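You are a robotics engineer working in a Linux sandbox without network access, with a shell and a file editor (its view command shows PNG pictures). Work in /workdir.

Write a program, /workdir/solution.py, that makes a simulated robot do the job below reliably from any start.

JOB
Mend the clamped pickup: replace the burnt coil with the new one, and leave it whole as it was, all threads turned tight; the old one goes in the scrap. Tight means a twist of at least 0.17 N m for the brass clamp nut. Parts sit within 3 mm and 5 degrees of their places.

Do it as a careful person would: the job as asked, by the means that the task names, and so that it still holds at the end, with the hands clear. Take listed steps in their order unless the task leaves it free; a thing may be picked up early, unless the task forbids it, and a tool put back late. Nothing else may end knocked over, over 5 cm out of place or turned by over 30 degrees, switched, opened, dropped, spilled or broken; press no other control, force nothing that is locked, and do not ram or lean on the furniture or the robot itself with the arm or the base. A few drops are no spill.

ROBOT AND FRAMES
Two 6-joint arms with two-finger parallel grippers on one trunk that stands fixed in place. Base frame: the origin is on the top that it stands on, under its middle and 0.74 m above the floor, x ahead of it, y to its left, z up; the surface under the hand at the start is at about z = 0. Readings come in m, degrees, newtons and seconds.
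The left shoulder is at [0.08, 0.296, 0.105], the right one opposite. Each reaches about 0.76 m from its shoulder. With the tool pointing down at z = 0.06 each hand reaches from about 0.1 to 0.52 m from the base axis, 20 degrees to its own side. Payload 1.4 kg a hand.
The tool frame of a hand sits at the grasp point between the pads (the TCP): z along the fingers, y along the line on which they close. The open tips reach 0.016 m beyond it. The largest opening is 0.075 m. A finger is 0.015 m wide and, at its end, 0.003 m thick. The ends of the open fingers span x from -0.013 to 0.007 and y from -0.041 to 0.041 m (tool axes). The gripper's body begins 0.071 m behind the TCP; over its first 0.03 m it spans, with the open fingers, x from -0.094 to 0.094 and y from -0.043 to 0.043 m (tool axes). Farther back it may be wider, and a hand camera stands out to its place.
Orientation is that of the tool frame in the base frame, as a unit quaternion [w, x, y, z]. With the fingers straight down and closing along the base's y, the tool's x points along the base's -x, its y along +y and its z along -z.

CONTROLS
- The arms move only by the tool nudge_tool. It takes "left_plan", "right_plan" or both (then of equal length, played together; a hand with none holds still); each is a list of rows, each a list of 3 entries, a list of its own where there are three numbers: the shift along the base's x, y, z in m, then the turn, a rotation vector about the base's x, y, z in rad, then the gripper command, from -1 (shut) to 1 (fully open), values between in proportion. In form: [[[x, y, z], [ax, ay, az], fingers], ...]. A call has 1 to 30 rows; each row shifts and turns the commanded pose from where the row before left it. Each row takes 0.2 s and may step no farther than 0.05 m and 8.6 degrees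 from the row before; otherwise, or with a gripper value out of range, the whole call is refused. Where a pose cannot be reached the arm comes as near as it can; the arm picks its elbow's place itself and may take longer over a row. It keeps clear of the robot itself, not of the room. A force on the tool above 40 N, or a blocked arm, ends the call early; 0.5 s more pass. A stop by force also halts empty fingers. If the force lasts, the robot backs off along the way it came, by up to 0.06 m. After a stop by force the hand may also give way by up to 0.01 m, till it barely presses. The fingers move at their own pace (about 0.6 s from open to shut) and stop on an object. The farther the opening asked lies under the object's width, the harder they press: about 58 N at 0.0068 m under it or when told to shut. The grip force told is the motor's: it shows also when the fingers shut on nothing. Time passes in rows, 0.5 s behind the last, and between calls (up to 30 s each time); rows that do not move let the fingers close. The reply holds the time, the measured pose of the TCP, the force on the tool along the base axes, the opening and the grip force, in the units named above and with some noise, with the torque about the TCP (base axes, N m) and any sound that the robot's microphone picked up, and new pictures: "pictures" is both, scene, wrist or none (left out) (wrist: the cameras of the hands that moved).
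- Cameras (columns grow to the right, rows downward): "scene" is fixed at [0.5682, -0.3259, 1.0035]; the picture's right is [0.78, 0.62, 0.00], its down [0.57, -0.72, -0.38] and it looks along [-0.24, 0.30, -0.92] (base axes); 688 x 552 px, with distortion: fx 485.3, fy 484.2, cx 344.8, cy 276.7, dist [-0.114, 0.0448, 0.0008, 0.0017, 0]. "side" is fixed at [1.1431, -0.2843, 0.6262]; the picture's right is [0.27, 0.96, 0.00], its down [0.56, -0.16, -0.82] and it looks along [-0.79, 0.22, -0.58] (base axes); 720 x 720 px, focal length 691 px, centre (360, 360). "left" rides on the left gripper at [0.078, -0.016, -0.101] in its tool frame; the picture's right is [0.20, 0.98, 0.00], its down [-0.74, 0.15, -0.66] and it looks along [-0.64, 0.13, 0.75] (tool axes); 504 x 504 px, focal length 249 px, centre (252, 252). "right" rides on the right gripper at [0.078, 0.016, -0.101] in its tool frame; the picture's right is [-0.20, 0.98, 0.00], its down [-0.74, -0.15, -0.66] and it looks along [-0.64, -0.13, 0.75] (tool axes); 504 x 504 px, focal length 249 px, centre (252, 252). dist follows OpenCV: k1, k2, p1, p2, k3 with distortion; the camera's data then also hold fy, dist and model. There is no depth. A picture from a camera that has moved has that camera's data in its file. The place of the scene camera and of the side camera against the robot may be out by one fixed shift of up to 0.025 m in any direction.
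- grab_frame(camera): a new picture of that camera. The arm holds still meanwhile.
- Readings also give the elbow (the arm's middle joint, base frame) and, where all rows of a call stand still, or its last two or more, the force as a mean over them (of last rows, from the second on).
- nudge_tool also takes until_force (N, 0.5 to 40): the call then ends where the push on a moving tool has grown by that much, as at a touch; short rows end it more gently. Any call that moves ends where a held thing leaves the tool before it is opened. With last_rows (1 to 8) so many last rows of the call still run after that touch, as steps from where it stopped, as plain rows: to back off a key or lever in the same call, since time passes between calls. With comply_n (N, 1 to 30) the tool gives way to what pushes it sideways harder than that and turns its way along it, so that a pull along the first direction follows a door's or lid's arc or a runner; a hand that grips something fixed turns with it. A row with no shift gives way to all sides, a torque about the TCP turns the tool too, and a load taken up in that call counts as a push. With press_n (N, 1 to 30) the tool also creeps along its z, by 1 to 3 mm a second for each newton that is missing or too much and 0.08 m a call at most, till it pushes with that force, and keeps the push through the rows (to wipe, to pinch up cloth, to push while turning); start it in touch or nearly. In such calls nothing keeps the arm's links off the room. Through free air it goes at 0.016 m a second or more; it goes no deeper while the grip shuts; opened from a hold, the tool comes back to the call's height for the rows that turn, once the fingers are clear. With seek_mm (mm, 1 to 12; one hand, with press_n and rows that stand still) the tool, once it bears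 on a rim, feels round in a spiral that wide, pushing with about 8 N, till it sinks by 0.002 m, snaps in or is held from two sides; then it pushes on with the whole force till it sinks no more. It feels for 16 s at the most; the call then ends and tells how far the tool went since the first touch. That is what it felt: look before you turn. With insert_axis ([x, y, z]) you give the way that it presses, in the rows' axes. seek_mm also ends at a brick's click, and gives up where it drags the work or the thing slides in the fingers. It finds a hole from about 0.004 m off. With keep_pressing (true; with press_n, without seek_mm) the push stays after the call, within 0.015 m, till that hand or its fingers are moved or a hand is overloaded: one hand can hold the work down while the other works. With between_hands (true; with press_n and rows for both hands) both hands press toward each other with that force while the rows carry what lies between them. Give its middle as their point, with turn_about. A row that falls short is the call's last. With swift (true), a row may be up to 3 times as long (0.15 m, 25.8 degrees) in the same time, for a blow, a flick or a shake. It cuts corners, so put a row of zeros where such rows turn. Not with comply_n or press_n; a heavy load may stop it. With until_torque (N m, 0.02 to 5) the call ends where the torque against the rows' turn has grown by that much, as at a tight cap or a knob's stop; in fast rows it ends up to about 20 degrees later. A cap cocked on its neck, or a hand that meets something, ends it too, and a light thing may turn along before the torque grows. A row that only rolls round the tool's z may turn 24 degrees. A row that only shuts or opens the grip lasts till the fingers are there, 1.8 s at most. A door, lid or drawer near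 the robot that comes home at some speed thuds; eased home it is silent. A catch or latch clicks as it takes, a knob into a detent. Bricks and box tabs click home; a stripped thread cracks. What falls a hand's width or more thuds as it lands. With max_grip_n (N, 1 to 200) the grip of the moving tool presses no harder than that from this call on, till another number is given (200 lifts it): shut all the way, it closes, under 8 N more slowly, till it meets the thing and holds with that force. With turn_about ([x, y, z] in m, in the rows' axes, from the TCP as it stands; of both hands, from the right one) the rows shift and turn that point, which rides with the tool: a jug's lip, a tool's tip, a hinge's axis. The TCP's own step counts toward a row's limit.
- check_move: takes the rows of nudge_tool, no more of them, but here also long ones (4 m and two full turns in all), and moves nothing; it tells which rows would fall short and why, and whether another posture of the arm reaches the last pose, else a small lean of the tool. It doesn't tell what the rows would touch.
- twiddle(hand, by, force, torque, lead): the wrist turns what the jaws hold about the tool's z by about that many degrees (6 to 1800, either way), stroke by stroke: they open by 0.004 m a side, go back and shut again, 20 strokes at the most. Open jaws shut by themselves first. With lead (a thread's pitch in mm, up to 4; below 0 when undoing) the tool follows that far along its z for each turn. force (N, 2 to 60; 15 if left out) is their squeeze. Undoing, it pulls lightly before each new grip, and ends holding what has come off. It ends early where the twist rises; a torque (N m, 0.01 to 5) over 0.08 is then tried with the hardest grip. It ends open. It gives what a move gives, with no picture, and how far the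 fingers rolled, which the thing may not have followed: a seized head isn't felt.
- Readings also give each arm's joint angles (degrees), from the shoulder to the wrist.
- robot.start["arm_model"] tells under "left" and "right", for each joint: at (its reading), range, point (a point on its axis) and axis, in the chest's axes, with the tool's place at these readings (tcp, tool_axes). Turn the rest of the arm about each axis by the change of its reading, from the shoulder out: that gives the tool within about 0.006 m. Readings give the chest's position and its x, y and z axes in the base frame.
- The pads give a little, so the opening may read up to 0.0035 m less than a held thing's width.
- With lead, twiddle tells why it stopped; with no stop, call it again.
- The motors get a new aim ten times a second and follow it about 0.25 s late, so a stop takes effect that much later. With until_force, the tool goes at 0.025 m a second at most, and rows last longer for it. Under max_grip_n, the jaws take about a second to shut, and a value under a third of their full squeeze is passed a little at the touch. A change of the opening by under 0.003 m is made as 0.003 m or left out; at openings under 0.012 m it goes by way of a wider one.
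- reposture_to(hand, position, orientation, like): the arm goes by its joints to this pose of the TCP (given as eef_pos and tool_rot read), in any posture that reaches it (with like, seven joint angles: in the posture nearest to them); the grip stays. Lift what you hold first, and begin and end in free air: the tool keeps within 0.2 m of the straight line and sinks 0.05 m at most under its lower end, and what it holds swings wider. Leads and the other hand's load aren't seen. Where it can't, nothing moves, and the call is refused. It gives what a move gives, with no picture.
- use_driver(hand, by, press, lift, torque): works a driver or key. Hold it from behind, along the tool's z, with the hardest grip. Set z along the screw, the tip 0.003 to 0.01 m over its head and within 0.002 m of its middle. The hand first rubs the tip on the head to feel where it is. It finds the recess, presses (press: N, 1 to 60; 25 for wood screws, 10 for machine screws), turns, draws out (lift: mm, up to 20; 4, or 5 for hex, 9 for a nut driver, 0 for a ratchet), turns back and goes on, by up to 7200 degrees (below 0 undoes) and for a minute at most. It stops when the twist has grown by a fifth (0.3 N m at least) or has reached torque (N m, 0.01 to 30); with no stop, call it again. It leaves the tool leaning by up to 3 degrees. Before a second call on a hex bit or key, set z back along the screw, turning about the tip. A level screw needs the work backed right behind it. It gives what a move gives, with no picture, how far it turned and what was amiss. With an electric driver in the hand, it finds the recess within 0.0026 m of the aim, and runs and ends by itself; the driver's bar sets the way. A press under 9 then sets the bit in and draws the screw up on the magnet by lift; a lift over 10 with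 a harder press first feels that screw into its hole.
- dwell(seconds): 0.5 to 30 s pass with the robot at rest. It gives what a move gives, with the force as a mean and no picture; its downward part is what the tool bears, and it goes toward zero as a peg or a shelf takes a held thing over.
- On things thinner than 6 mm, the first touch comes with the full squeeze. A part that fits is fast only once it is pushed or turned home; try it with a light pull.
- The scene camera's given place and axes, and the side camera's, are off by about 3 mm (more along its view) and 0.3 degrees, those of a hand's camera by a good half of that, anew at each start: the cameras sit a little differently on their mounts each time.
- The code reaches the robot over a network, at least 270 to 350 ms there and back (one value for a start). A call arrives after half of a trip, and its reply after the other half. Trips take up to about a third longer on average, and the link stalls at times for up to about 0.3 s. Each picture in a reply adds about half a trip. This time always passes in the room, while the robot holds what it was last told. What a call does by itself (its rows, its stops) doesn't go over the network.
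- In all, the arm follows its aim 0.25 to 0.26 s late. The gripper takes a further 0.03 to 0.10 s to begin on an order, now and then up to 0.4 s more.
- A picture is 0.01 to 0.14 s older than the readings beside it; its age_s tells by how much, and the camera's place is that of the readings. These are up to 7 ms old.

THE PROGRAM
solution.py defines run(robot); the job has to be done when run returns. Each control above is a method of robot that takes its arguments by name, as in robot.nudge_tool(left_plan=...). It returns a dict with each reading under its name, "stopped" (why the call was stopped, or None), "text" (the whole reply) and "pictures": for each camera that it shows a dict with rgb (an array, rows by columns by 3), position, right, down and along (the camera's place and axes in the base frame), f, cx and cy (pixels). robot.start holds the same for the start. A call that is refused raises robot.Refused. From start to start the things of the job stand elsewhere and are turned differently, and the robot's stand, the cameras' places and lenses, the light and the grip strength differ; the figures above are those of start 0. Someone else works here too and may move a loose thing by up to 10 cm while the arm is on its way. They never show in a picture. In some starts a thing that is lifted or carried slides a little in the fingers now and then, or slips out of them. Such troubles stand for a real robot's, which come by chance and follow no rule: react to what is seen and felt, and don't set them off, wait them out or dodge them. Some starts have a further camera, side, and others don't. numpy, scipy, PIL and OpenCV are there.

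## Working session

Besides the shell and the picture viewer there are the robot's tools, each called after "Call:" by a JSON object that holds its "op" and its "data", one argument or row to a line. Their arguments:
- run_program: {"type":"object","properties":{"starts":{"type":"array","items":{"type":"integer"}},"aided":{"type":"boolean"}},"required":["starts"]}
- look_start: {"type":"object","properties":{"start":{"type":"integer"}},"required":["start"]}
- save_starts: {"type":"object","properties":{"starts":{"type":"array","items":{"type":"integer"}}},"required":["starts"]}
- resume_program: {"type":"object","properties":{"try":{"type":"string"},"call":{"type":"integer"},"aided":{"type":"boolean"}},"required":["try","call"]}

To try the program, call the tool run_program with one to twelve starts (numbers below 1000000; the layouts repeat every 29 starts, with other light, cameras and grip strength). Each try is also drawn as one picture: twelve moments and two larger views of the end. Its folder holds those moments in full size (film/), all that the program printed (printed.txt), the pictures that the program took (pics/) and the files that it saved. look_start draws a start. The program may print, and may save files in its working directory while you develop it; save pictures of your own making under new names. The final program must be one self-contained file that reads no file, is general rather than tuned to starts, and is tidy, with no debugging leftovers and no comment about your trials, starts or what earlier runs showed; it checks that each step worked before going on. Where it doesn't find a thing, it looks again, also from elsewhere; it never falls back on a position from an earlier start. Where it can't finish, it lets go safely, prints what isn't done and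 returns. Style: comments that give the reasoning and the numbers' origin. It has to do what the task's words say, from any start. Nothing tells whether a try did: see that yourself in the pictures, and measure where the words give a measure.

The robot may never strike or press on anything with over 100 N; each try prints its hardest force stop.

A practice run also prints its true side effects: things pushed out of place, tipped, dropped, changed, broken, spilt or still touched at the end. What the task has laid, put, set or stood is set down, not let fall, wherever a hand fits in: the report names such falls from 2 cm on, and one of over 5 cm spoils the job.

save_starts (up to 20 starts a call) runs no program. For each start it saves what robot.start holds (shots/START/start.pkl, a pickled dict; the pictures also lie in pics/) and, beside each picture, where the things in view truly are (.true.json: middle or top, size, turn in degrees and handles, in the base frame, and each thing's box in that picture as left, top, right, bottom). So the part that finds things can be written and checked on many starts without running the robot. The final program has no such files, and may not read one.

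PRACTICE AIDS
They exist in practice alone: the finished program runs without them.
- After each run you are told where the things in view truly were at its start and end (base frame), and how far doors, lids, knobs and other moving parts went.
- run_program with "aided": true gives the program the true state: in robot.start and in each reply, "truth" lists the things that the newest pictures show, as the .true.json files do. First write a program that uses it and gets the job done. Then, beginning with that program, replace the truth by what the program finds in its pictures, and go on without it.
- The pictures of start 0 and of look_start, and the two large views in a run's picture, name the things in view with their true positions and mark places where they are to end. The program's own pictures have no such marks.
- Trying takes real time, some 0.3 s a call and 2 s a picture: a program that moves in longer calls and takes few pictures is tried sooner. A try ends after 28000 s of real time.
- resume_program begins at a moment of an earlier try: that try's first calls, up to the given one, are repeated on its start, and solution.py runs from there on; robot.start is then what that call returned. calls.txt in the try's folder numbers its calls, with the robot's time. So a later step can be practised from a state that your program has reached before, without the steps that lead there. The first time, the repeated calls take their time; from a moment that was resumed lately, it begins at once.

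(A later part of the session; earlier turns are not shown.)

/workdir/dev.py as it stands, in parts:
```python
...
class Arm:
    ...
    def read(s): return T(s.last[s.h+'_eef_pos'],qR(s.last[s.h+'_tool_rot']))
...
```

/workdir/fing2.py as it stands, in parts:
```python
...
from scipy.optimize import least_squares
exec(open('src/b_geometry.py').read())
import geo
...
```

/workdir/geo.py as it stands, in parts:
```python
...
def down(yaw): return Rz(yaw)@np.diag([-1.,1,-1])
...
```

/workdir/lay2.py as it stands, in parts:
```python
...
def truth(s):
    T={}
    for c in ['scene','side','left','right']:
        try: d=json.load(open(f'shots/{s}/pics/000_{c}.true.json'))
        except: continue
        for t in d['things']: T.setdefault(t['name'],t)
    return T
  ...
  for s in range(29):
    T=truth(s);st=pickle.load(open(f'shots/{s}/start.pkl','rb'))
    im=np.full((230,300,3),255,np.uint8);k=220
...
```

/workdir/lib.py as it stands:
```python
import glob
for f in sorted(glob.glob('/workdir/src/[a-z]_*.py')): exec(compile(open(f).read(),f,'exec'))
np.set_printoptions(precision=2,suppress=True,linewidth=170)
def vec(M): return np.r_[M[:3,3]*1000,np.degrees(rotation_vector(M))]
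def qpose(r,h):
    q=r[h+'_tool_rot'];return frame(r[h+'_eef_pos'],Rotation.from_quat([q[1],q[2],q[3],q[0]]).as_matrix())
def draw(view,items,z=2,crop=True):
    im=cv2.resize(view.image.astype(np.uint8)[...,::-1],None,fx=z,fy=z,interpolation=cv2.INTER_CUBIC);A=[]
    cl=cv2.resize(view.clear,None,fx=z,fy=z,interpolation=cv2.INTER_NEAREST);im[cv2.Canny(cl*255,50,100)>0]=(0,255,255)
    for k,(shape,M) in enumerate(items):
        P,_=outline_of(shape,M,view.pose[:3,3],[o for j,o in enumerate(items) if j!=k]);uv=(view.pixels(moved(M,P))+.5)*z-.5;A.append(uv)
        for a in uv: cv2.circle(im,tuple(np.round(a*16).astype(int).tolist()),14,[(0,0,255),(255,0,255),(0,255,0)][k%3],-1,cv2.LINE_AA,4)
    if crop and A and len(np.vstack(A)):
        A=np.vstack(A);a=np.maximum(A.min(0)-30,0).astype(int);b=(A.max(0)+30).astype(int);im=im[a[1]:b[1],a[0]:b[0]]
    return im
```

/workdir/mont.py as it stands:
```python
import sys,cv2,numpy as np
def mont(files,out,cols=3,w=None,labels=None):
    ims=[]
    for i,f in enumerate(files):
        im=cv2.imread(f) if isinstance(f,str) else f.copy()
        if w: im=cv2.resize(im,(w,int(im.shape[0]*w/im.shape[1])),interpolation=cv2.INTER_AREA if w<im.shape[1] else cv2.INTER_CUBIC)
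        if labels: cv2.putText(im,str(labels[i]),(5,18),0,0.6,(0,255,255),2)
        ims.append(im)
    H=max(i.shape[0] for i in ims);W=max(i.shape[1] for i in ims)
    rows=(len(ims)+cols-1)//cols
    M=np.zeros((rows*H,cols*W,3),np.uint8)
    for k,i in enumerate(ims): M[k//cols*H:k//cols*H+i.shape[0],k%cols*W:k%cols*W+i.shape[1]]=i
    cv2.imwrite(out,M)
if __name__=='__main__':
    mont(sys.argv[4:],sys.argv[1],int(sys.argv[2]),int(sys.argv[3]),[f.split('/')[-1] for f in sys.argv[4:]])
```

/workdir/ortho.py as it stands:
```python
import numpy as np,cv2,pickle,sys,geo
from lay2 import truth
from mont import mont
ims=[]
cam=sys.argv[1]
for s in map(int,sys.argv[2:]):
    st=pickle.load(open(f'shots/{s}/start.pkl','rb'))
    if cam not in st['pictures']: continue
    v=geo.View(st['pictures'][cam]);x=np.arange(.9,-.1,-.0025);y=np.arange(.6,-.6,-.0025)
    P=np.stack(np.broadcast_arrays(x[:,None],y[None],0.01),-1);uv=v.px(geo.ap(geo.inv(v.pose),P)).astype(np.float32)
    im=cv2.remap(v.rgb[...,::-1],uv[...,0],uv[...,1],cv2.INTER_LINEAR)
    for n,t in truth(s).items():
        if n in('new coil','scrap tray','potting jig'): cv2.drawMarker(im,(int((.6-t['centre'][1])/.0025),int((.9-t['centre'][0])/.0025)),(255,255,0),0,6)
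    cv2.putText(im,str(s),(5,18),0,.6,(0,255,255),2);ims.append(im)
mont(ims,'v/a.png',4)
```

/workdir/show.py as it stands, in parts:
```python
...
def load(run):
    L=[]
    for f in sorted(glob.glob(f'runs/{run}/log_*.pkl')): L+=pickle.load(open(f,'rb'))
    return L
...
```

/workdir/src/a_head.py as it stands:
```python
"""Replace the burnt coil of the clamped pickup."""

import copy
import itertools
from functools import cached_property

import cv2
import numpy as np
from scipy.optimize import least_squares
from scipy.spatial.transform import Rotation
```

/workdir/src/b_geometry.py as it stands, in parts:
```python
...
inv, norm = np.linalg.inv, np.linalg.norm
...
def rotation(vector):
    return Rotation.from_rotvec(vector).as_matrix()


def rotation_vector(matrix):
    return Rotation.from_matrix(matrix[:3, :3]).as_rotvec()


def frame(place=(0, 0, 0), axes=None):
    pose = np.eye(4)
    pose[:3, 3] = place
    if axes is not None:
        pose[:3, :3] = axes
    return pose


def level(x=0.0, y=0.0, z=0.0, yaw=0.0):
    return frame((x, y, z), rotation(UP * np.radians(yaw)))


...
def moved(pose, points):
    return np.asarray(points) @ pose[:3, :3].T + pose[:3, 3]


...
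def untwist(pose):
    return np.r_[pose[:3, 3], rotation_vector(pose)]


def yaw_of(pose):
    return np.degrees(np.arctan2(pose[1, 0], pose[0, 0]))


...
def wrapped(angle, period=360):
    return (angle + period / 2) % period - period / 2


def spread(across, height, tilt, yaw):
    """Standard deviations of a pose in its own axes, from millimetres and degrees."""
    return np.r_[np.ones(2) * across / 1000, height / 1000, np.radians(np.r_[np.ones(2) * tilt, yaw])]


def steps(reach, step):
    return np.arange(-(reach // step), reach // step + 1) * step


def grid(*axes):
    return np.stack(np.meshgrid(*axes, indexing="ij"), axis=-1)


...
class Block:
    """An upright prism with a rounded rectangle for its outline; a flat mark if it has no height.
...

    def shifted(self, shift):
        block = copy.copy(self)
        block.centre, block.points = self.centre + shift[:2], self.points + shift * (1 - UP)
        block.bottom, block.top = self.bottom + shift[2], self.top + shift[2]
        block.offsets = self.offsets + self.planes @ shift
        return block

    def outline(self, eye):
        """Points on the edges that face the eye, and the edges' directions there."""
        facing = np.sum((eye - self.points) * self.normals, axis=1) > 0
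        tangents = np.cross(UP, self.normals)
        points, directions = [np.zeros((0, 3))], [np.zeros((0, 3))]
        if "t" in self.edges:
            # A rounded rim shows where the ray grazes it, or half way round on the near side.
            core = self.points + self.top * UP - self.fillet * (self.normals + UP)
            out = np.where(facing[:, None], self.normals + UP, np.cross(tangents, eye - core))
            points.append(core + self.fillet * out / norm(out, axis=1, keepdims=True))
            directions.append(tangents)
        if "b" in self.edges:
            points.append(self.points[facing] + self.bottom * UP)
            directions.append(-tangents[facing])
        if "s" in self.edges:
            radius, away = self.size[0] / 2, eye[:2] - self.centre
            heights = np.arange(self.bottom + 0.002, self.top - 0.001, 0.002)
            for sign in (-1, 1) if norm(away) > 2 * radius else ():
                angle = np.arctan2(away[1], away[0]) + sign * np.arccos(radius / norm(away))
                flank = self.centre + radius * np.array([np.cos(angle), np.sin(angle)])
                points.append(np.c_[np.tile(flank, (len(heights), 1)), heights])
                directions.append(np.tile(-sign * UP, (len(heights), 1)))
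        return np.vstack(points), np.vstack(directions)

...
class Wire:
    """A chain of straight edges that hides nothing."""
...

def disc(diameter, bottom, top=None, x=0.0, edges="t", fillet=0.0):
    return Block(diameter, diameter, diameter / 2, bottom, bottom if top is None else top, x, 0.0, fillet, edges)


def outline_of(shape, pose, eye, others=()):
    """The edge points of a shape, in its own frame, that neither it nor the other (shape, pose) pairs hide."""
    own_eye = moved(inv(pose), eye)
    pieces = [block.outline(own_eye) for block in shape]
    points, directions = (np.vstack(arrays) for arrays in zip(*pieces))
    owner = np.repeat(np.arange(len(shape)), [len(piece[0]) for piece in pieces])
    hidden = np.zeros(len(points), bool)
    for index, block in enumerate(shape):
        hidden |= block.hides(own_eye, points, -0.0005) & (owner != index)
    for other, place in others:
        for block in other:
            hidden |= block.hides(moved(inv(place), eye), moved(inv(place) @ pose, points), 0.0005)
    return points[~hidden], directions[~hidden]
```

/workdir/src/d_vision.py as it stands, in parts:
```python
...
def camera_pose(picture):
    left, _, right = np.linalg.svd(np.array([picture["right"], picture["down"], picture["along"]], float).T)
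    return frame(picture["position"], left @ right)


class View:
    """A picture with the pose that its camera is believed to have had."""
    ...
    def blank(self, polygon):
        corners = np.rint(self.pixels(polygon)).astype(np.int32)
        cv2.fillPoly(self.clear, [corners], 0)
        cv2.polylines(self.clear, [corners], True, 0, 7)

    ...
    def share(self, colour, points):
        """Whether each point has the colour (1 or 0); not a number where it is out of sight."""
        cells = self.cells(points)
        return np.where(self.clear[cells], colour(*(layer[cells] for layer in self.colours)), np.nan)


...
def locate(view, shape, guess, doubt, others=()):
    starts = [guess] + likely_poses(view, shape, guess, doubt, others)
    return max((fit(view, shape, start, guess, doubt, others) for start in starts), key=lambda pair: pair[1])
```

```bash
cd /workdir && cat > src/c_things.py <<'E'
# ---------------------------------------------------------------- the things of the job
# Sizes are those of the parts as the hand cameras show them. Each shape has its origin
# under its middle and its length along x.

STUD_X, STUD_TOP = 0.062, 0.066
PIN_X, PIN_TOP = 0.025, 0.037
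BOARD_TOP, TRAY_FLOOR, TRAY_RIM = 0.009, 0.004, 0.025
PITCH = 0.001  # rise of a nut in one turn
THREAD_LENGTH = 0.006  # a nut that has risen so far is free


# Colours are tests on View.colours, in which the mat is (0, 0, 1).
def mat(red, blue, light):
    return (np.hypot(red, blue) < 0.075) & (light > 0.4) & (light < 1.6)


def board(red, blue, light):
    return (abs(red - 0.5) < 0.17) & (abs(blue - 0.08) < 0.06) & (light > 0.5)


def not_bench(red, blue, light):
    return ~mat(red, blue, light) & ~board(red, blue, light)


def orange(red, blue, light):
    return (red > 0.42) & (blue < -0.12) & (blue > -red) & (light > 0.7)


def scorched(red, blue, light):
    return (red > 0.06) & (red < 0.6) & (abs(blue + 0.02) < 0.15) & (light < 0.8)


def cream(red, blue, light):
    return (abs(red - 0.14) < 0.1) & (abs(blue + 0.06) < 0.17) & (light > 1.15)


def blue_paint(red, blue, light):
    return blue - red > 0.15


def brass(red, blue, light):
    return (blue < -0.25) & (red < -blue)


def red_plastic(red, blue, light):
    return (red > 0.68) & (abs(blue) < 0.13)


class Thing:
    """A thing of the job and what is believed about it.

    `seat` is its place in the jig's frame, and `entry` how far over that it first meets
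    the pins, the coil or the studs.
    """

    def __init__(self, name, shape, colour, seat=(0, 0, 0), entry=0.0):
        self.name, self.shape, self.colour = name, shape, colour
        self.seat, self.entry = frame(seat), entry
        self.length, self.width = shape[0].size
        self.height = shape[0].top
        self.round = self.length == self.width
        self.pose = None

    def top_face(self):
        return grid(steps(0.4 * self.length, 0.003), steps(0.35 * self.width, 0.003), self.height).reshape(-1, 3)

    def corners(self):
        return grid([-self.length / 2, self.length / 2], [-self.width / 2, self.width / 2],
                    [0, self.height]).reshape(-1, 3)


def pole_marks(height):
    return [disc(0.0047, height, x=0.01 * (index - 2.5)) for index in range(6)]


# The jig's sides mirror the mat, so only its top rim is of use.
JIG = [Block(0.1591, 0.0689, 0, 0, 0.018, fillet=0.001, edges="t"),
       *(disc(0.005, 0.018, STUD_TOP, x, "ts") for x in (-STUD_X, STUD_X))]
MAGNETS = [Block(0.0884, 0.0157, 0, 0.018, 0.025, y=y, edges="t") for y in (-0.0116, 0.0116)]
PINS = [disc(0.0033, 0.025, PIN_TOP, x, "ts") for x in (-PIN_X, PIN_X)]
COIL = [Block(0.079, 0.030, 0.015, 0, 0.013), *pole_marks(0.013)]
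COVER = [Block(0.088, 0.038, 0.0062, 0, 0.0174, fillet=0.0003), *pole_marks(0.0174)]
BAR = [Block(0.148, 0.0218, 0.0053, 0.0004, 0.0102, fillet=0.0007),
       *(disc(0.008, 0.0102, x=x) for x in (-STUD_X, STUD_X))]
NUT = [disc(0.0244, 0.0002, 0.0123, edges="tb", fillet=0.0006), disc(0.006, 0.0123)]
TRAY = [Block(0.150, 0.110, 0.012, 0, TRAY_RIM)]


E
cat > src/e_arm.py <<'E'
# ---------------------------------------------------------------- an arm

FULL_OPENING, FULL_GRIP = 0.075, 200
TIP = 0.016  # how far the fingertips reach beyond the TCP
ROW_TURN = np.radians(8.3)  # just under the limit for a row
DOWN = frame(axes=np.diag([-1.0, 1.0, -1.0]))

# Corners of a shut finger's outline in the tool frame: inner edge (0, 1), tip (2), outer edge (3),
# and where that ends on the finger nearer to the camera (4) and on the farther one (5).
FINGER = np.array([[-48.6, 3.0, -27.7], [-12.5, 0.8, 12.3], [4.0, 4.1, 16.8],
                   [4.1, 8.8, -10.1], [6.4, 24.1, -51.9], [0.6, 27.9, -44.1]]) / 1000
BODY_ROW = 345  # the gripper's body fills a hand picture from this row down


class Mishap(Exception):
    """A step did not work out; it may be tried again."""


class Arm:
    """One arm with its gripper and camera.

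    The joints read a few degrees off. `offsets` holds the estimate of that, and all poses
    that go in and out of this class are corrected by it.
    """

    def __init__(self, robot, side):
        self.robot, self.side, self.reply = robot, side, robot.start
        model = robot.start["arm_model"][side]
        chest = frame(robot.start["chest position"], np.transpose(robot.start["chest axes"]))
        self.moving = np.ptp(model["range"], axis=1) > 0
        axes = np.array(model["axis"])[self.moving] @ chest[:3, :3].T
        self.axes = axes / norm(axes, axis=1, keepdims=True)
        self.pivots = moved(chest, model["point"])[self.moving]
        self.rest = np.array(model["at"])[self.moving]
        self.rest_pose = chest @ frame(model["tcp"], rotation(rotation_vector(np.transpose(model["tool_axes"]))))
        self.limits = np.array(model["range"])[self.moving].T
        self.limits[0, 2] = 20  # the elbow is straight at 14 degrees, and must not snap through
        self.offsets = np.zeros(6)
        self.tilt_doubt = 3.0
        self.mount = inv(self.read_pose) @ camera_pose(robot.start["pictures"][side])
        self.mount_checks = []
        self.aim = self.read_pose
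        self.opening = self.reading("gripper_width")
        self.home = self.angles
        self.held = self.grasp = None  # the thing in the fingers and its pose in the tool frame

    def reading(self, name):
        return self.reply[f"{self.side}_{name}"]

    @property
    def angles(self):
        return np.array(self.reading("joint angles"))[self.moving]

    @property
    def read_pose(self):
        return frame(self.reading("eef_pos"), Rotation.from_quat(np.roll(self.reading("tool_rot"), -1)).as_matrix())

    @property
    def pose(self):
        return self.corrected(self.read_pose, self.angles, self.offsets)

    def corrected(self, read_pose, angles, offsets):
        (plain, true), _ = self.forward(np.array([angles, angles + offsets]))
        return true @ inv(plain) @ read_pose

    def forward(self, angles):
        """Tool poses and their Jacobians for rows of joint angles."""
        poses = np.tile(np.eye(4), (len(angles), 1, 1))
        link, axes, pivots = poses.copy(), [], []
        for axis, pivot, turn in zip(self.axes, self.pivots, np.radians(angles - self.rest).T):
            axes.append(poses[:, :3, :3] @ axis)
            pivots.append(poses[:, :3, :3] @ pivot + poses[:, :3, 3])
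            link[:, :3, :3] = rotation(turn[:, None] * axis)
            link[:, :3, 3] = pivot - link[:, :3, :3] @ pivot
            poses = poses @ link
        poses = poses @ self.rest_pose
        columns = [np.c_[np.cross(axis, poses[:, :3, 3] - pivot), axis] for axis, pivot in zip(axes, pivots)]
        return poses, np.stack(columns, axis=2)

    def solve(self, goals, margin=4.0, start=None):
        """Joint angles for tool poses, and whether each is reached `margin` degrees inside the limits."""
        goals = np.asarray(goals)
        angles = np.tile(self.rest if start is None else start, (len(goals), 1))
        if start is None:
            away, at_rest = goals[:, :2, 3] - self.pivots[0, :2], self.rest_pose[:2, 3] - self.pivots[0, :2]
            bearing = np.degrees(np.arctan2(away[:, 1], away[:, 0]) - np.arctan2(at_rest[1], at_rest[0]))
            angles[:, 0] += bearing * self.axes[0, 2]
            angles[:, 4:] = 90, 0
        weights = np.repeat([1, 0.15], 3)  # a radian counts as much as the hand is long
        for _ in range(30):
            poses, slopes = self.forward(angles + self.offsets)
            turn = Rotation.from_matrix(goals[:, :3, :3] @ poses[:, :3, :3].transpose(0, 2, 1)).as_rotvec()
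            error, slopes = np.c_[goals[:, :3, 3] - poses[:, :3, 3], turn] * weights, slopes * weights[:, None]
            if abs(error).max() < 2e-5:
                break
            across = slopes.transpose(0, 2, 1)
            change = np.degrees(np.linalg.solve(across @ slopes + 1e-4 * np.eye(6), across @ error[..., None])[..., 0])
            change /= np.maximum(1, abs(change).max(axis=1, keepdims=True) / 15)
            angles = np.clip(angles + change, self.limits[0] + margin, self.limits[1] - margin)
        return angles, norm(error, axis=1) < 0.001

    def rows_to(self, goals, start, stride):
        """Rows that lead the command from `start` through the goals, and the pose they end at."""
        angles, _ = self.solve(goals, 0, self.angles)
        plain, true = self.forward(angles)[0], self.forward(angles + self.offsets)[0]
        rows = []
        for pose in plain @ inv(true) @ np.asarray(goals):
            shift, turn = pose[:3, 3] - start[:3, 3], rotation_vector(pose @ inv(start))
            count = int(max(norm(shift) / stride, norm(turn) / ROW_TURN)) + 1
            rows += [self.row(shift / count, turn / count)] * count
            start = pose
        return rows, start

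    def row(self, shift=(0, 0, 0), turn=(0, 0, 0)):
        fingers = np.clip(2 * self.opening / FULL_OPENING - 1, -1, 1)
        return [[float(value) for value in shift], [float(value) for value in turn], float(fingers)]

    def play(self, rows, **options):
        """Run rows; returns whether they were cut short."""
        for first in range(0, len(rows), 30):
            self.reply = self.robot.nudge_tool(**{f"{self.side}_plan": rows[first:first + 30]}, **options)
            if self.reply["stopped"]:
                self.aim = self.read_pose
                break
        if self.held and self.reading("gripper_width") < 0.3 * self.held.width:
            lost, self.held = self.held, None
            lost.pose = None
            raise Mishap(f"the {lost.name} slipped out of the fingers")
        return bool(self.reply["stopped"])

    def move(self, *goals, stride=0.03, bound=False, **options):
        """Move through the goals; returns whether the move was cut short.

        A free hand steps from where it is, which takes out the joints' lag. One that is `bound`
        by something fixed steps from its last command, so that the push does not build up.
        """
        rows, self.aim = self.rows_to(goals, self.aim if bound else self.read_pose, stride)
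        return self.play(rows + [self.row()], **options)

    def settle(self, goal, within=0.0007):
        """Friction holds the joints off their aim, so step again by what is missing."""
        for _ in range(4):
            if self.move(goal, stride=0.015):
                raise Mishap(f"the {self.side} hand met something")
            if norm(goal[:3, 3] - self.pose[:3, 3]) < within:
                break

    def route(self, goal, height):
        """Up to `height`, across on the joints' own arc, which keeps the roll in range, and down."""
        start = self.pose
        (end,), (reached,) = self.solve([goal], 0)
        if not reached:
            raise Mishap(f"the {self.side} arm cannot reach where it has to go")
        count = 2 + int(abs(end - self.angles).max() / 7)
        poses = self.forward(np.linspace(self.angles, end, count) + self.offsets)[0]
        poses[:, 2, 3] = np.linspace(max(start[2, 3], height), max(goal[2, 3], height), count)
        return [*poses[int(start[2, 3] > height):], goal]

    def can_follow(self, goals):
        """The robot's own check, which knows of its mast, its base and the other arm."""
        few = goals[::1 + len(goals) // 12] + goals[-1:]
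        rows, _ = self.rows_to(few, self.read_pose, 4)
        merged = [list(group) for _, group in itertools.groupby(rows, key=id)]
        rows = [self.row(*(len(group) * np.array(group[0][:2]))) for group in merged]
        return not self.robot.check_move(**{f"{self.side}_plan": rows}).get(f"{self.side} hand would fall short")

    def travel(self, goal, height):
        if self.move(*self.route(goal, height), stride=0.035):
            raise Mishap(f"the {self.side} hand was stopped on its way")

    def open(self, opening):
        self.opening, self.held = min(opening, FULL_OPENING), None
        self.play([self.row()] * 2)

    def shut(self, force):
        self.opening = 0.0
        self.play([self.row()] * 3, max_grip_n=force)
        return self.reading("gripper_width")

    def finger_outlines(self):
        """Both fingers' corners, the one on the camera's side first."""
        corners = FINGER + [0, self.reading("gripper_width") / 2, 0]
        near = np.sign(self.mount[1, 3])
        return corners[[0, 1, 2, 3, 4]] * [1, near, 1], corners[[0, 1, 2, 3, 5]] * [1, -near, 1]

    def look(self):
        picture = self.robot.grab_frame(camera=self.side)["pictures"][self.side]
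        if len(self.mount_checks) < 5 and self.reading("gripper_width") > FULL_OPENING - 0.001:
            self.check_mount(View(picture, self.mount))
        pose = self.pose
        view = View(picture, pose @ self.mount)
        view.clear[BODY_ROW:] = 0
        for corners in self.finger_outlines():
            roots = [corners[4] + [0.005, 0, -0.025], corners[4] * [0, 1, 0] + [-0.07, 0, -0.07], [-0.07, corners[0, 1], -0.05]]
            view.blank(moved(pose, np.r_[corners, roots]))
        return view

    def check_mount(self, view):
        """The camera sits a millimetre or two off its given place; the open fingers show where."""
        wires = [Wire(part) for corners in self.finger_outlines() for part in (corners[:2], corners[2:])]
        seen, match = fit(view, wires, np.eye(4), np.eye(4), spread(2, 2, 0.1, 0.1), reaches=(8, 6, 4, 3, 2, 1.5))
        if match > 0.75:
            self.mount_checks.append(self.mount[:3, 3] - seen[:3, 3])
            self.mount = frame(np.median(self.mount_checks, axis=0), self.mount[:3, :3])

    def calibrate(self, sightings):
        """Find the joint offsets with which all sightings show one level thing standing on the bench.

        A sighting is the read pose, the joint angles and the thing's pose in the tool frame.
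        Backlash leaves about 1.2 mm and 0.5 degrees unexplained; offsets are about 2 degrees.
        """
        def misfit(values):
            errors = [untwist(inv(self.corrected(read_pose, angles, values[:6])) @ level(*values[6:8], 0, values[8]) @ inv(seen))
                      / spread(1.2, 1.2, 0.5, 0.5) for read_pose, angles, seen in sightings]
            return np.concatenate(errors + [values[:6] / 2])

        first = sightings[0][0] @ sightings[0][2]
        values = least_squares(misfit, np.r_[self.offsets, first[:2, 3], yaw_of(first)], loss="soft_l1", f_scale=2).x
        self.offsets, self.tilt_doubt = values[:6], 1.5 if len(sightings) > 2 else 2.5
        return level(*values[6:8], 0, values[8])


E
grep -h -m3 -A3 "fall short" runs/*/printed.txt | head -20; cat runs/009_start2/calls.txt | tail -3; ls runs
```

```text
{'stopped': None, 'text': 'left hand would fall short: row 1, 2 (row 1: joint 4 at its end (1 is at the shoulder); short by 0.08 m and 0.0 degrees; no clear posture reaches the last pose from here)', 'left hand would fall short': 'row 1, 2 (row 1: joint 4 at its end (1 is at the shoulder); short by 0.08 m and 0.0 degrees; no clear posture reaches the last pose from here)', 'truth': [{'name': 'potting jig', 'centre': [0.302, 0.216, 0.033], 'size': [0.16, 0.07, 0.066], 'yaw': -119.0, 'tilt': 0, 'foot_top_z': [0.0, 0.066]}, {'name': 'magnet plate', 'centre': [0.302, 0.216, 0.028], 'size': [0.09, 0.04, 0.02], 'yaw': -119.0, 'tilt': 0, 'foot_top_z': [0.018, 0.037]}, {'name': 'new coil', 'centre': [0.243, 0.061, 0.016], 'size': [0.079, 0.03, 0.013], 'yaw': 139.0, 'tilt': 0, 'foot_top_z': [0.009, 0.022]}, {'name': 'cream pickup cover', 'centre': [0.302, 0.216, 0.034], 'size': [0.088, 0.038, 0.018], 'yaw': -119.0, 'tilt': 0, 'foot_top_z': [0.025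, 0.043]}, {'name': 'blue clamp bar', 'centre': [0.302, 0.216, 0.048], 'size': [0.148, 0.022, 0.01], 'yaw': -119.0, 'tilt': 0, 'foot_top_z': [0.043, 0.053]}, {'name': 'brass clamp nut', 'centre': [0.332, 0.27, 0.059], 'size': [0.025, 0.025, 0.012], 'yaw': -119.0, 'tilt': 0, 'foot_top_z': [0.053, 0.065]}, {'name': 'brass clamp nut', 'centre': [0.272, 0.162, 0.059], 'size': [0.025, 0.025, 0.012], 'yaw': -119.0, 'tilt': 0, 'foot_top_z': [0.053, 0.065]}, {'name': 'scrap', 'top': [0.369, -0.284, 0.004], 'size': [0.144, 0.104], 'yaw': -115.0}, {'name': 'scrap tray', 'centre': [0.369, -0.284, 0.013], 'size': [0.15, 0.11, 0.025], 'yaw': -115.0, 'tilt': 0, 'foot_top_z': [0.0, 0.025]}, {'name': 'coil board', 'centre': [0.294, -0.022, 0.005], 'size': [0.26, 0.22, 0.009], 'yaw': -89.0, 'tilt': 0, 'foot_top_z': [0.0, 0.009]}, {'name': 'pickup leaflet', 'centre': [0.609, 0.078, 0.133], 'size': [0.42, 0.193, 0.265], 'yaw': -85.0, 'tilt': 0, 'foot_top_z': [0.0, 0.265]}], 'pictures': {}}
go t 4.5 p [0.3009 0.2172 0.1196] ('err', array([-1.1,  1.2, -0.4]), array([-0.2152,  0.1394, -0.4294])) F [3.3, -1.0, 0.1] [-0.02, 0.05, 0.0] [9.5, -1.2, 0.0, 107.0, 74.2, 89.8, 70.1] None
go t 6.0 p [0.301  0.2168 0.0894] ('err', array([-1. ,  0.8, -0.6]), array([-0.1976, -0.1164, -0.4294])) F [-0.8, -0.5, 1.4] [0.0, 0.05, 0.01] [9.6, -0.7, 0.0, 113.4, 67.2, 89.8, 70.1] None
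go t 7.5 p [0.3009 0.2168 0.0894] ('err', array([-1.1,  0.8, -0.6]), array([-0.0987, -0.0581, -0.4871])) F [-0.6, 0.7, 1.5] [0.02, 0.02, -0.02] [9.6, -0.7, 0.0, 113.5, 67.2, 89.8, 70.1] None
243 657.2 s grab_frame
244 659.8 s nudge_tool
245 660.1 s grab_frame
003_start2
004_start2
005_start2
006_start2
007_start15
007_start17
007_start2
007_start25
008_start2
009_start2
010_start2
```

```bash
cd /workdir && python3 - <<'E'
s=open('src/b_geometry.py').read()
a=s.index('    def shifted(');b=s.index('    def outline(self, eye):\n        """Points on the edges that face')
s=s[:a]+s[b:]
s=s.replace('''def disc(diameter''','''class Placed:
    """A block set at a pose."""

    def __init__(self, block, pose):
        self.block, self.pose, self.back = block, pose, inv(pose)

    def outline(self, eye):
        points, directions = self.block.outline(moved(self.back, eye))
        return moved(self.pose, points), directions @ self.pose[:3, :3].T

    def hides(self, eye, points, margin):
        return self.block.hides(moved(self.back, eye), moved(self.back, points), margin)


def placed(shape, pose):
    return [Placed(block, pose) for block in shape]


def disc(diameter''')
s=s.replace('''that neither it nor the other (shape, pose) pairs hide."""''','''that neither it nor the other blocks hide."""''')
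s=s.replace('''    for other, place in others:
        for block in other:
            hidden |= block.hides(moved(inv(place), eye), moved(inv(place) @ pose, points), 0.0005)
''','''    for block in others:
        hidden |= block.hides(eye, moved(pose, points), 0.0005)
''')
open('src/b_geometry.py','w').write(s)
s=open('src/a_head.py').read().replace('import copy\nimport itertools\n','');open('src/a_head.py','w').write(s)
s=open('lib.py').read().replace("[o for j,o in enumerate(items) if j!=k]","sum([placed(*o) for j,o in enumerate(items) if j!=k],[])");open('lib.py','w').write(s)
s=open('src/e_arm.py').read()
s=s.replace("def rows_to(self, goals, start, stride):","def rows_to(self, goals, start, stride, swing=ROW_TURN):").replace("norm(turn) / ROW_TURN))","norm(turn) / swing))")
a=s.index("        few = goals[::1");b=s.index("        return not self.robot.check_move")
s=s[:a]+"        rows, _ = self.rows_to(goals[::1 + len(goals) // 25] + goals[-1:], self.read_pose, np.inf, np.inf)\n"+s[b:]
open('src/e_arm.py','w').write(s)
s=open('src/d_vision.py').read()
s+='''def patches(view, thing, low, high, count=3):
    """Level poses between two corners where a patch of the thing's size and colour lies on the bench."""
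    cell, ring = 0.004, 0.014
    points = grid(np.arange(low[0], high[0], cell), np.arange(low[1], high[1], cell), thing.height)[:, :, 0]
    foreign = np.nan_to_num(view.share(not_bench, points), nan=0.5).astype(np.float32)
    own = np.nan_to_num(view.share(thing.colour, points), nan=0.2).astype(np.float32)
    window = grid(*[steps(thing.length / 2 + 2 * ring, cell)] * 2, 0)[:, :, 0]
    yaws, merits = np.arange(0, 1 if thing.round else 180, 7.5), []
    for yaw in yaws:
        outside = (abs(moved(level(yaw=-yaw), window))[..., :2] - [thing.length / 2, thing.width / 2]).max(axis=2)
        box, border = outside < 0, (outside > cell) & (outside < cell + ring)
        merits.append(cv2.filter2D(0.6 * own + 0.4 * foreign, -1, box / box.sum())
                      - cv2.filter2D(0.4 * own + 0.3 * foreign, -1, border / border.sum()))
    best, merit, found = np.argmax(merits, axis=0), np.max(merits, axis=0), []
    for _ in range(count):
        index = np.unravel_index(merit.argmax(), merit.shape)
        found.append((level(*points[index][:2], 0, yaws[best[index]]), merit[index]))
        merit[norm(points - points[index], axis=2) < 0.6 * thing.length] = -1
    return found


'''
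open('src/d_vision.py','w').write(s)
s=open('src/c_things.py').read()
s=s.replace('''def brass(''','''def bright(red, blue, light):
    return (not_bench(red, blue, light) & (light > 1.05) & (red < 0.45)) | blue_paint(red, blue, light)


def brass(''')
open('src/c_things.py','w').write(s)
E
cat > t4.py <<'E'
from lib import *
import pickle,time,sys,json
from lay2 import truth
from mont import mont
jig=Thing('potting jig',JIG,bright);coil=Thing('new coil',COIL,orange);tray=Thing('scrap tray',TRAY,red_plastic)
FULL=JIG+placed(COVER,level(z=.025))+placed(BAR,level(z=.043))+placed(NUT,level(.062,0,.053))+placed(NUT,level(-.062,0,.053))
cam=sys.argv[1]
for s in range(40):
    st=pickle.load(open(f'shots/{s}/start.pkl','rb'));T=truth(s)
    if 'scrap tray' not in T: T['scrap tray']=dict(centre=T['scrap']['top'],yaw=T['scrap']['yaw'])
    if cam not in st['pictures']: continue
    p=st['pictures'][cam];v=View(p,camera_pose(p));out=f'{s:2d}';t0=time.time()
    for th,sh in((jig,FULL),(coil,COIL),(tray,TRAY)):
        R=[]
        for pose,m in patches(v,th,(0,-.6),(.95,.6),2):
            M,sc=locate(v,sh,pose,spread(8,1,.5,5));R.append((m,sc,norm(M[:2,3]-T[th.name]['centre'][:2])*1000,wrapped(yaw_of(M)-T[th.name]['yaw'],180)))
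        out+=' | '+' '.join(f'{m:.2f} {sc:.2f}'+(f' ({d:2.0f},{y:2.0f})' if d<45 else ' x') for m,sc,d,y in R)
    print(out,f'{time.time()-t0:.1f}')
E
python3 t4.py scene
```

```text
 0 | 0.90 0.89 ( 7, 0) 0.69 0.14 x | 0.85 0.89 (10, 0) 0.35 0.49 (25,-11) | 0.91 0.81 (10, 0) 0.26 0.29 x 2.4
 1 | 0.88 0.97 (11, 0) 0.65 0.60 x | 0.92 0.97 (11, 2) 0.38 0.15 x | 0.90 0.99 (13,-0) 0.31 0.30 x 2.3
 2 | 0.88 0.94 ( 7,-0) 0.65 0.23 x | 0.89 0.88 ( 8,-0) 0.34 0.42 (28, 3) | 0.84 0.77 (11, 0) 0.27 0.27 x 2.4
 3 | 0.86 0.95 (16, 0) 0.69 0.32 x | 0.88 1.00 (15,-0) 0.33 0.36 (20,-34) | 0.33 0.53 ( 8, 0) 0.29 0.45 x 2.0
 4 | 0.96 0.87 (11,-0) 0.63 0.57 x | 0.55 1.00 (13,-0) 0.31 0.48 x | 0.71 0.71 (20, 0) 0.31 0.37 x 1.9
 5 | 0.94 0.89 (13,-0) 0.67 0.19 x | 0.95 0.89 (21, 1) 0.32 0.45 x | 0.74 0.73 (19, 0) 0.28 0.24 x 2.0
 6 | 0.90 0.94 ( 4,-0) 0.65 0.48 x | 0.90 0.93 ( 6,-2) 0.33 0.45 (35,-11) | 0.64 0.58 (24,90) 0.26 0.58 x 1.8
 7 | 0.96 0.92 (14,-1) 0.63 0.26 x | 0.93 0.96 (12,-1) 0.62 0.15 x | 0.88 0.69 ( 8,-1) 0.32 0.22 x 2.0
 8 | 0.93 0.95 (10,-0) 0.66 0.15 x | 0.38 0.30 x 0.36 0.31 x | 0.90 0.74 ( 5, 0) 0.27 0.24 x 1.9
 9 | 0.96 0.92 ( 2, 0) 0.65 0.22 x | 0.89 0.92 ( 6,-0) 0.49 0.09 x | 0.84 0.76 ( 9,-0) 0.27 0.31 x 2.0
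10 | 0.93 0.87 ( 7,-0) 0.64 0.36 x | 0.91 0.96 (10, 1) 0.36 0.25 x | 0.53 0.61 (34,-86) 0.27 0.37 x 1.9
11 | 0.87 0.91 ( 5, 0) 0.66 0.57 x | 0.93 0.89 (13, 1) 0.30 0.74 x | 0.92 0.85 (17,-0) 0.30 0.28 x 1.9
12 | 0.92 0.93 (14, 0) 0.68 0.33 x | 0.93 1.00 (14,-1) 0.37 0.47 (16,-2) | 0.86 0.79 (18, 0) 0.29 0.42 x 1.9
13 | 0.92 0.95 (14, 1) 0.73 0.22 x | 0.90 0.80 (13, 1) 0.34 0.30 (38,-11) | 0.72 0.67 (13, 0) 0.31 0.22 x 2.0
14 | 0.85 0.80 (14, 0) 0.68 0.30 x | 0.94 0.92 (11, 1) 0.30 0.54 x | 0.92 0.92 ( 6, 0) 0.27 0.30 x 1.9
15 | 0.95 0.81 ( 3,-0) 0.64 0.48 x | 0.57 0.93 ( 5, 0) 0.36 0.31 x | 0.90 0.82 ( 8, 0) 0.30 0.22 x 1.9
16 | 0.94 0.95 ( 5, 0) 0.66 0.27 x | 0.91 0.94 ( 6, 0) 0.32 0.42 (33, 1) | 0.92 0.90 ( 9, 1) 0.32 0.25 x 2.1
17 | 0.91 0.38 (12,-0) 0.68 0.58 x | 0.34 0.98 (13,-1) 0.32 0.29 x | 0.85 0.83 (16,-0) 0.33 0.30 x 2.0
18 | 0.88 0.96 (20, 0) 0.67 0.31 x | 0.91 0.94 (17,-2) 0.34 0.37 (22,31) | 0.32 0.47 (12,-1) 0.28 0.44 x 2.1
19 | 0.97 0.86 ( 8,-0) 0.71 0.24 x | 0.78 0.93 ( 5, 0) 0.32 0.39 x | 0.82 0.64 ( 6,-0) 0.30 0.35 x 1.9
20 | 0.91 0.86 (13,-1) 0.74 0.34 x | 0.95 0.93 (12,-1) 0.38 0.52 (43,-11) | 0.49 0.48 ( 3,-0) 0.29 0.36 x 2.0
21 | 0.95 0.74 ( 7,-0) 0.71 0.36 x | 0.58 0.15 x 0.58 0.39 x | 0.81 0.70 ( 5,-0) 0.28 0.28 x 2.0
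22 | 0.90 0.88 ( 6, 1) 0.81 0.31 x | 0.94 0.95 ( 8, 2) 0.36 0.42 (36, 2) | 0.55 0.49 ( 9, 0) 0.30 0.22 x 3.1
23 | 0.94 0.86 (10, 1) 0.67 0.21 x | 0.91 0.80 (11, 0) 0.57 0.18 x | 0.83 0.64 (19, 0) 0.29 0.27 x 2.0
24 | 0.96 0.85 (15, 0) 0.65 0.38 x | 0.89 0.94 ( 9,-0) 0.34 0.40 (39, 4) | 0.71 0.70 ( 7,-0) 0.31 0.33 x 2.1
25 | 0.80 0.22 x 0.74 0.36 x | 0.34 0.78 ( 7, 0) 0.32 0.52 x | 0.48 0.49 ( 4, 0) 0.28 0.40 x 2.0
26 | 0.86 0.91 ( 6,-0) 0.76 0.38 x | 0.88 0.94 ( 5,-1) 0.59 0.15 x | 0.63 0.59 ( 8, 0) 0.29 0.44 x 3.0
27 | 0.92 0.90 (13,-0) 0.67 0.31 x | 0.91 0.87 ( 7,-1) 0.44 0.12 x | 0.87 0.84 ( 5, 2) 0.33 0.34 x 2.0
28 | 0.87 0.88 ( 7,-0) 0.67 0.34 x | 0.91 0.95 (10,-0) 0.43 0.03 x | 0.82 0.72 ( 7,-0) 0.30 0.23 x 2.4
29 | 0.91 0.95 ( 7, 0) 0.72 0.09 x | 0.91 0.94 (13,-0) 0.56 0.15 x | 0.92 0.84 (12, 0) 0.26 0.50 x 2.2
30 | 0.82 0.92 (16,-0) 0.69 0.60 x | 0.91 1.00 (18, 4) 0.36 0.43 x | 0.88 0.82 ( 8,-0) 0.30 0.25 x 2.3
31 | 0.95 0.90 ( 7, 0) 0.65 0.26 x | 0.88 0.85 ( 4, 0) 0.61 0.12 x | 0.87 0.73 ( 3, 0) 0.26 0.27 x 1.9
32 | 0.80 0.87 ( 5, 1) 0.62 0.46 x | 0.51 0.96 ( 3, 0) 0.31 0.62 x | 0.79 0.91 (12, 0) 0.26 0.24 x 2.7
33 | 0.93 0.97 (14,-0) 0.78 0.30 x | 0.93 0.94 (12, 1) 0.52 0.03 x | 0.34 0.35 ( 9,-0) 0.28 0.41 x 2.2
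34 | 0.90 0.86 ( 5,-0) 0.72 0.16 x | 0.95 0.91 (14, 1) 0.51 0.06 x | 0.75 0.61 (11,-0) 0.29 0.26 x 1.9
35 | 0.91 0.97 (13, 0) 0.63 0.66 x | 0.91 0.94 (14,-4) 0.34 0.49 (32,-9) | 0.52 0.49 ( 5, 0) 0.27 0.58 x 2.0
36 | 0.94 0.88 (13,-0) 0.67 0.64 x | 0.92 0.95 ( 9, 1) 0.35 0.54 x | 0.85 0.90 ( 2,-0) 0.31 0.25 x 1.9
37 | 0.93 0.97 ( 9,-0) 0.67 0.21 x | 0.89 0.92 ( 9, 0) 0.34 0.43 (39, 0) | 0.93 0.73 ( 5, 0) 0.29 0.23 x 1.9
38 | 0.86 0.92 (10, 0) 0.75 0.35 x | 0.87 0.89 ( 7, 1) 0.34 0.44 x | 0.64 0.54 ( 6,-0) 0.28 0.42 x 2.0
39 | 0.94 0.89 ( 6,-0) 0.67 0.22 x | 0.95 0.97 ( 9, 1) 0.36 0.51 (30, 3) | 0.54 0.58 (14, 2) 0.27 0.36 x 2.1
```

```bash
cd /workdir && python3 ortho.py scene 8 17 21 25 4 32 18 33 && cp v/a.png v/b.png && python3 t4.py side | cut -c1-130
```

```text
 0 | 0.63 0.57 x 0.62 0.49 x | 0.84 0.71 (24, 1) 0.35 0.38 (31,-28) | 0.85 0.77 (10, 0) 0.32 0.38 x 4.5
 1 | 0.72 0.89 (21, 0) 0.65 0.34 x | 0.85 0.69 (24, 7) 0.40 0.13 x | 0.90 0.92 (11,-0) 0.30 0.35 x 3.5
 2 | 0.78 0.91 ( 5, 0) 0.68 0.16 x | 0.89 0.83 ( 9, 2) 0.40 0.21 x | 0.91 0.85 ( 6, 0) 0.30 0.23 x 3.0
 3 | 0.72 0.87 (13, 1) 0.68 0.30 x | 0.92 0.76 (13,-0) 0.34 0.33 x | 0.80 0.79 (12, 0) 0.32 0.34 x 2.1
 4 | 0.64 0.41 x 0.64 0.64 x | 0.75 0.74 (33, 9) 0.52 0.65 (23,10) | 0.68 0.68 (34,-1) 0.58 0.53 x 2.0
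 5 | 0.71 0.52 x 0.66 0.51 x | 0.69 0.48 (37,32) 0.31 0.39 x | 0.78 0.79 (26,-1) 0.28 0.29 x 3.8
 6 | 0.93 0.97 ( 8,-0) 0.68 0.28 x | 0.73 0.72 (13, 5) 0.50 0.39 x | 0.80 0.81 (10, 1) 0.38 0.33 x 2.6
 7 | 0.87 0.95 ( 2,-0) 0.63 0.56 x | 0.92 0.89 ( 6,-1) 0.59 0.25 x | 0.75 0.61 (18,-0) 0.46 0.56 x 2.5
 8 | 0.62 0.96 (27,-0) 0.60 0.70 x | 0.51 0.88 (31, 1) 0.43 0.30 x | 0.79 0.86 (17, 0) 0.27 0.37 x 2.1
 9 | 0.79 0.32 x 0.63 0.23 x | 0.74 0.73 (34, 2) 0.39 0.65 x | 0.85 0.82 (22,-0) 0.31 0.18 x 2.5
10 | 0.77 0.93 (22,-0) 0.71 0.51 x | 0.86 0.90 (25, 1) 0.39 0.29 x | 0.88 0.87 (17,-1) 0.33 0.41 x 2.8
11 | 0.60 0.45 x 0.57 0.43 x | 0.88 0.82 (32, 1) 0.38 0.65 x | 0.82 0.82 (17, 0) 0.31 0.33 x 3.0
12 | 0.75 0.98 (22, 0) 0.71 0.29 x | 0.92 0.74 (23,-7) 0.36 0.39 (24,-1) | 0.73 0.70 (17, 1) 0.32 0.48 x 2.5
13 | 0.78 0.98 (16, 0) 0.73 0.35 x | 0.39 0.41 (33,40) 0.31 0.36 x | 0.86 0.81 (17, 0) 0.33 0.35 x 2.5
14 | 0.69 0.33 x 0.65 0.96 ( 6,-1) | 0.92 0.95 (12, 1) 0.31 0.55 x | 0.86 0.87 ( 5,-0) 0.32 0.27 x 2.4
15 | 0.77 0.98 (18, 0) 0.61 0.57 x | 0.75 0.94 (32,-2) 0.48 0.53 x | 0.78 0.98 (32,-0) 0.44 0.61 x 3.4
16 | 0.67 0.53 x 0.65 0.39 x | 0.76 0.73 (45, 3) 0.65 0.21 x | 0.81 0.75 (26,-0) 0.33 0.59 x 2.5
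17 | 0.60 0.92 (23,-1) 0.58 0.54 x | 0.48 0.92 (32,-1) 0.38 0.56 x | 0.80 0.90 (10,-0) 0.35 0.44 x 3.5
18 | 0.72 0.97 (19, 0) 0.69 0.45 x | 0.87 0.76 (22,-0) 0.33 0.46 (15,22) | 0.91 0.85 (15, 1) 0.33 0.53 x 3.1
19 | 0.76 0.93 (26, 0) 0.73 0.38 x | 0.89 0.95 (24, 0) 0.33 0.81 x | 0.91 0.72 (18,-1) 0.31 0.31 x 2.5
20 | 0.67 0.27 x 0.61 0.26 x | 0.83 0.89 (28,-3) 0.37 0.41 (21,73) | 0.78 0.90 (17,-0) 0.32 0.17 x 2.0
21 | 0.63 0.30 x 0.63 0.35 x | 0.87 0.92 (16,-0) 0.40 0.76 x | 0.81 0.89 ( 6, 0) 0.31 0.49 x 2.4
22 | 0.88 0.95 ( 8, 0) 0.78 0.42 x | 0.91 0.92 (20, 1) 0.35 0.54 (41, 4) | 0.84 0.72 (21,-1) 0.36 0.44 x 3.1
23 | 0.79 0.97 (18, 1) 0.70 0.36 x | 0.91 0.97 (22, 0) 0.33 0.58 (43,-7) | 0.84 0.80 (13, 0) 0.33 0.28 x 3.6
24 | 0.78 0.69 (18, 0) 0.63 0.48 x | 0.84 0.82 (34,-0) 0.34 0.29 (40,11) | 0.75 0.97 (32,-1) 0.29 0.25 x 4.0
25 | 0.71 0.33 x 0.70 0.46 x | 0.37 0.42 (19,82) 0.31 0.52 x | 0.87 0.86 (12,-0) 0.28 0.40 x 3.2
26 | 0.80 0.79 (28, 0) 0.66 0.20 x | 0.79 0.65 (32,-1) 0.38 0.58 x | 0.86 0.78 (11,-0) 0.31 0.20 x 2.4
27 | 0.65 0.33 x 0.64 0.22 x | 0.88 0.86 (30,-1) 0.34 0.28 x | 0.88 0.77 (15,-0) 0.33 0.34 x 3.2
28 | 0.82 0.95 (22,-0) 0.64 0.74 x | 0.84 0.84 (38,-2) 0.34 0.49 ( 8,-2) | 0.47 0.53 (20, 8) 0.30 0.27 x 2.1
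29 | 0.71 0.54 x 0.63 0.27 x | 0.81 0.79 (27,-0) 0.34 0.54 (44, 4) | 0.84 0.89 (18, 0) 0.32 0.30 x 4.3
30 | 0.70 0.84 ( 9,-0) 0.66 0.54 x | 0.85 0.55 (11,-4) 0.37 0.85 x | 0.81 0.76 (14,-0) 0.43 0.58 x 3.6
31 | 0.76 0.94 ( 6,-0) 0.67 0.22 x | 0.90 0.95 ( 9,-0) 0.35 0.55 (38, 4) | 0.90 0.88 ( 3,-0) 0.33 0.29 x 2.8
32 | 0.63 0.24 x 0.62 0.20 x | 0.91 0.91 (21,-1) 0.36 0.73 x | 0.90 0.99 (12, 1) 0.35 0.31 x 3.0
33 | 0.78 0.93 (21,-0) 0.73 0.48 x | 0.94 0.94 (17,-0) 0.45 0.39 x | 0.89 0.87 ( 6, 1) 0.30 0.42 x 2.0
34 | 0.80 0.97 ( 2,-0) 0.70 0.39 x | 0.93 0.99 ( 5, 0) 0.30 0.43 (32, 2) | 0.91 0.67 ( 5,-0) 0.29 0.29 x 2.0
35 | 0.89 0.89 ( 8,-0) 0.63 0.50 x | 0.80 0.63 (13, 6) 0.36 0.35 (35, 9) | 0.80 0.71 (12,-0) 0.42 0.30 x 1.9
36 | 0.81 0.92 ( 9,-0) 0.78 0.32 x | 0.90 0.91 (15, 1) 0.59 0.33 x | 0.77 0.63 (10,-0) 0.47 0.67 x 2.6
37 | 0.79 0.92 ( 8,-0) 0.68 0.28 x | 0.72 0.72 (18, 2) 0.37 0.42 x | 0.83 0.83 (13, 0) 0.33 0.41 x 2.5
38 | 0.74 0.33 x 0.73 0.22 x | 0.91 0.83 (16, 0) 0.40 0.37 (20,-1) | 0.82 0.83 (13, 0) 0.34 0.25 x 2.0
39 | 0.82 0.91 (21,-1) 0.72 0.46 x | 0.53 0.45 (25,26) 0.40 0.33 x | 0.83 0.83 (18,-1) 0.29 0.40 x 1.3
```

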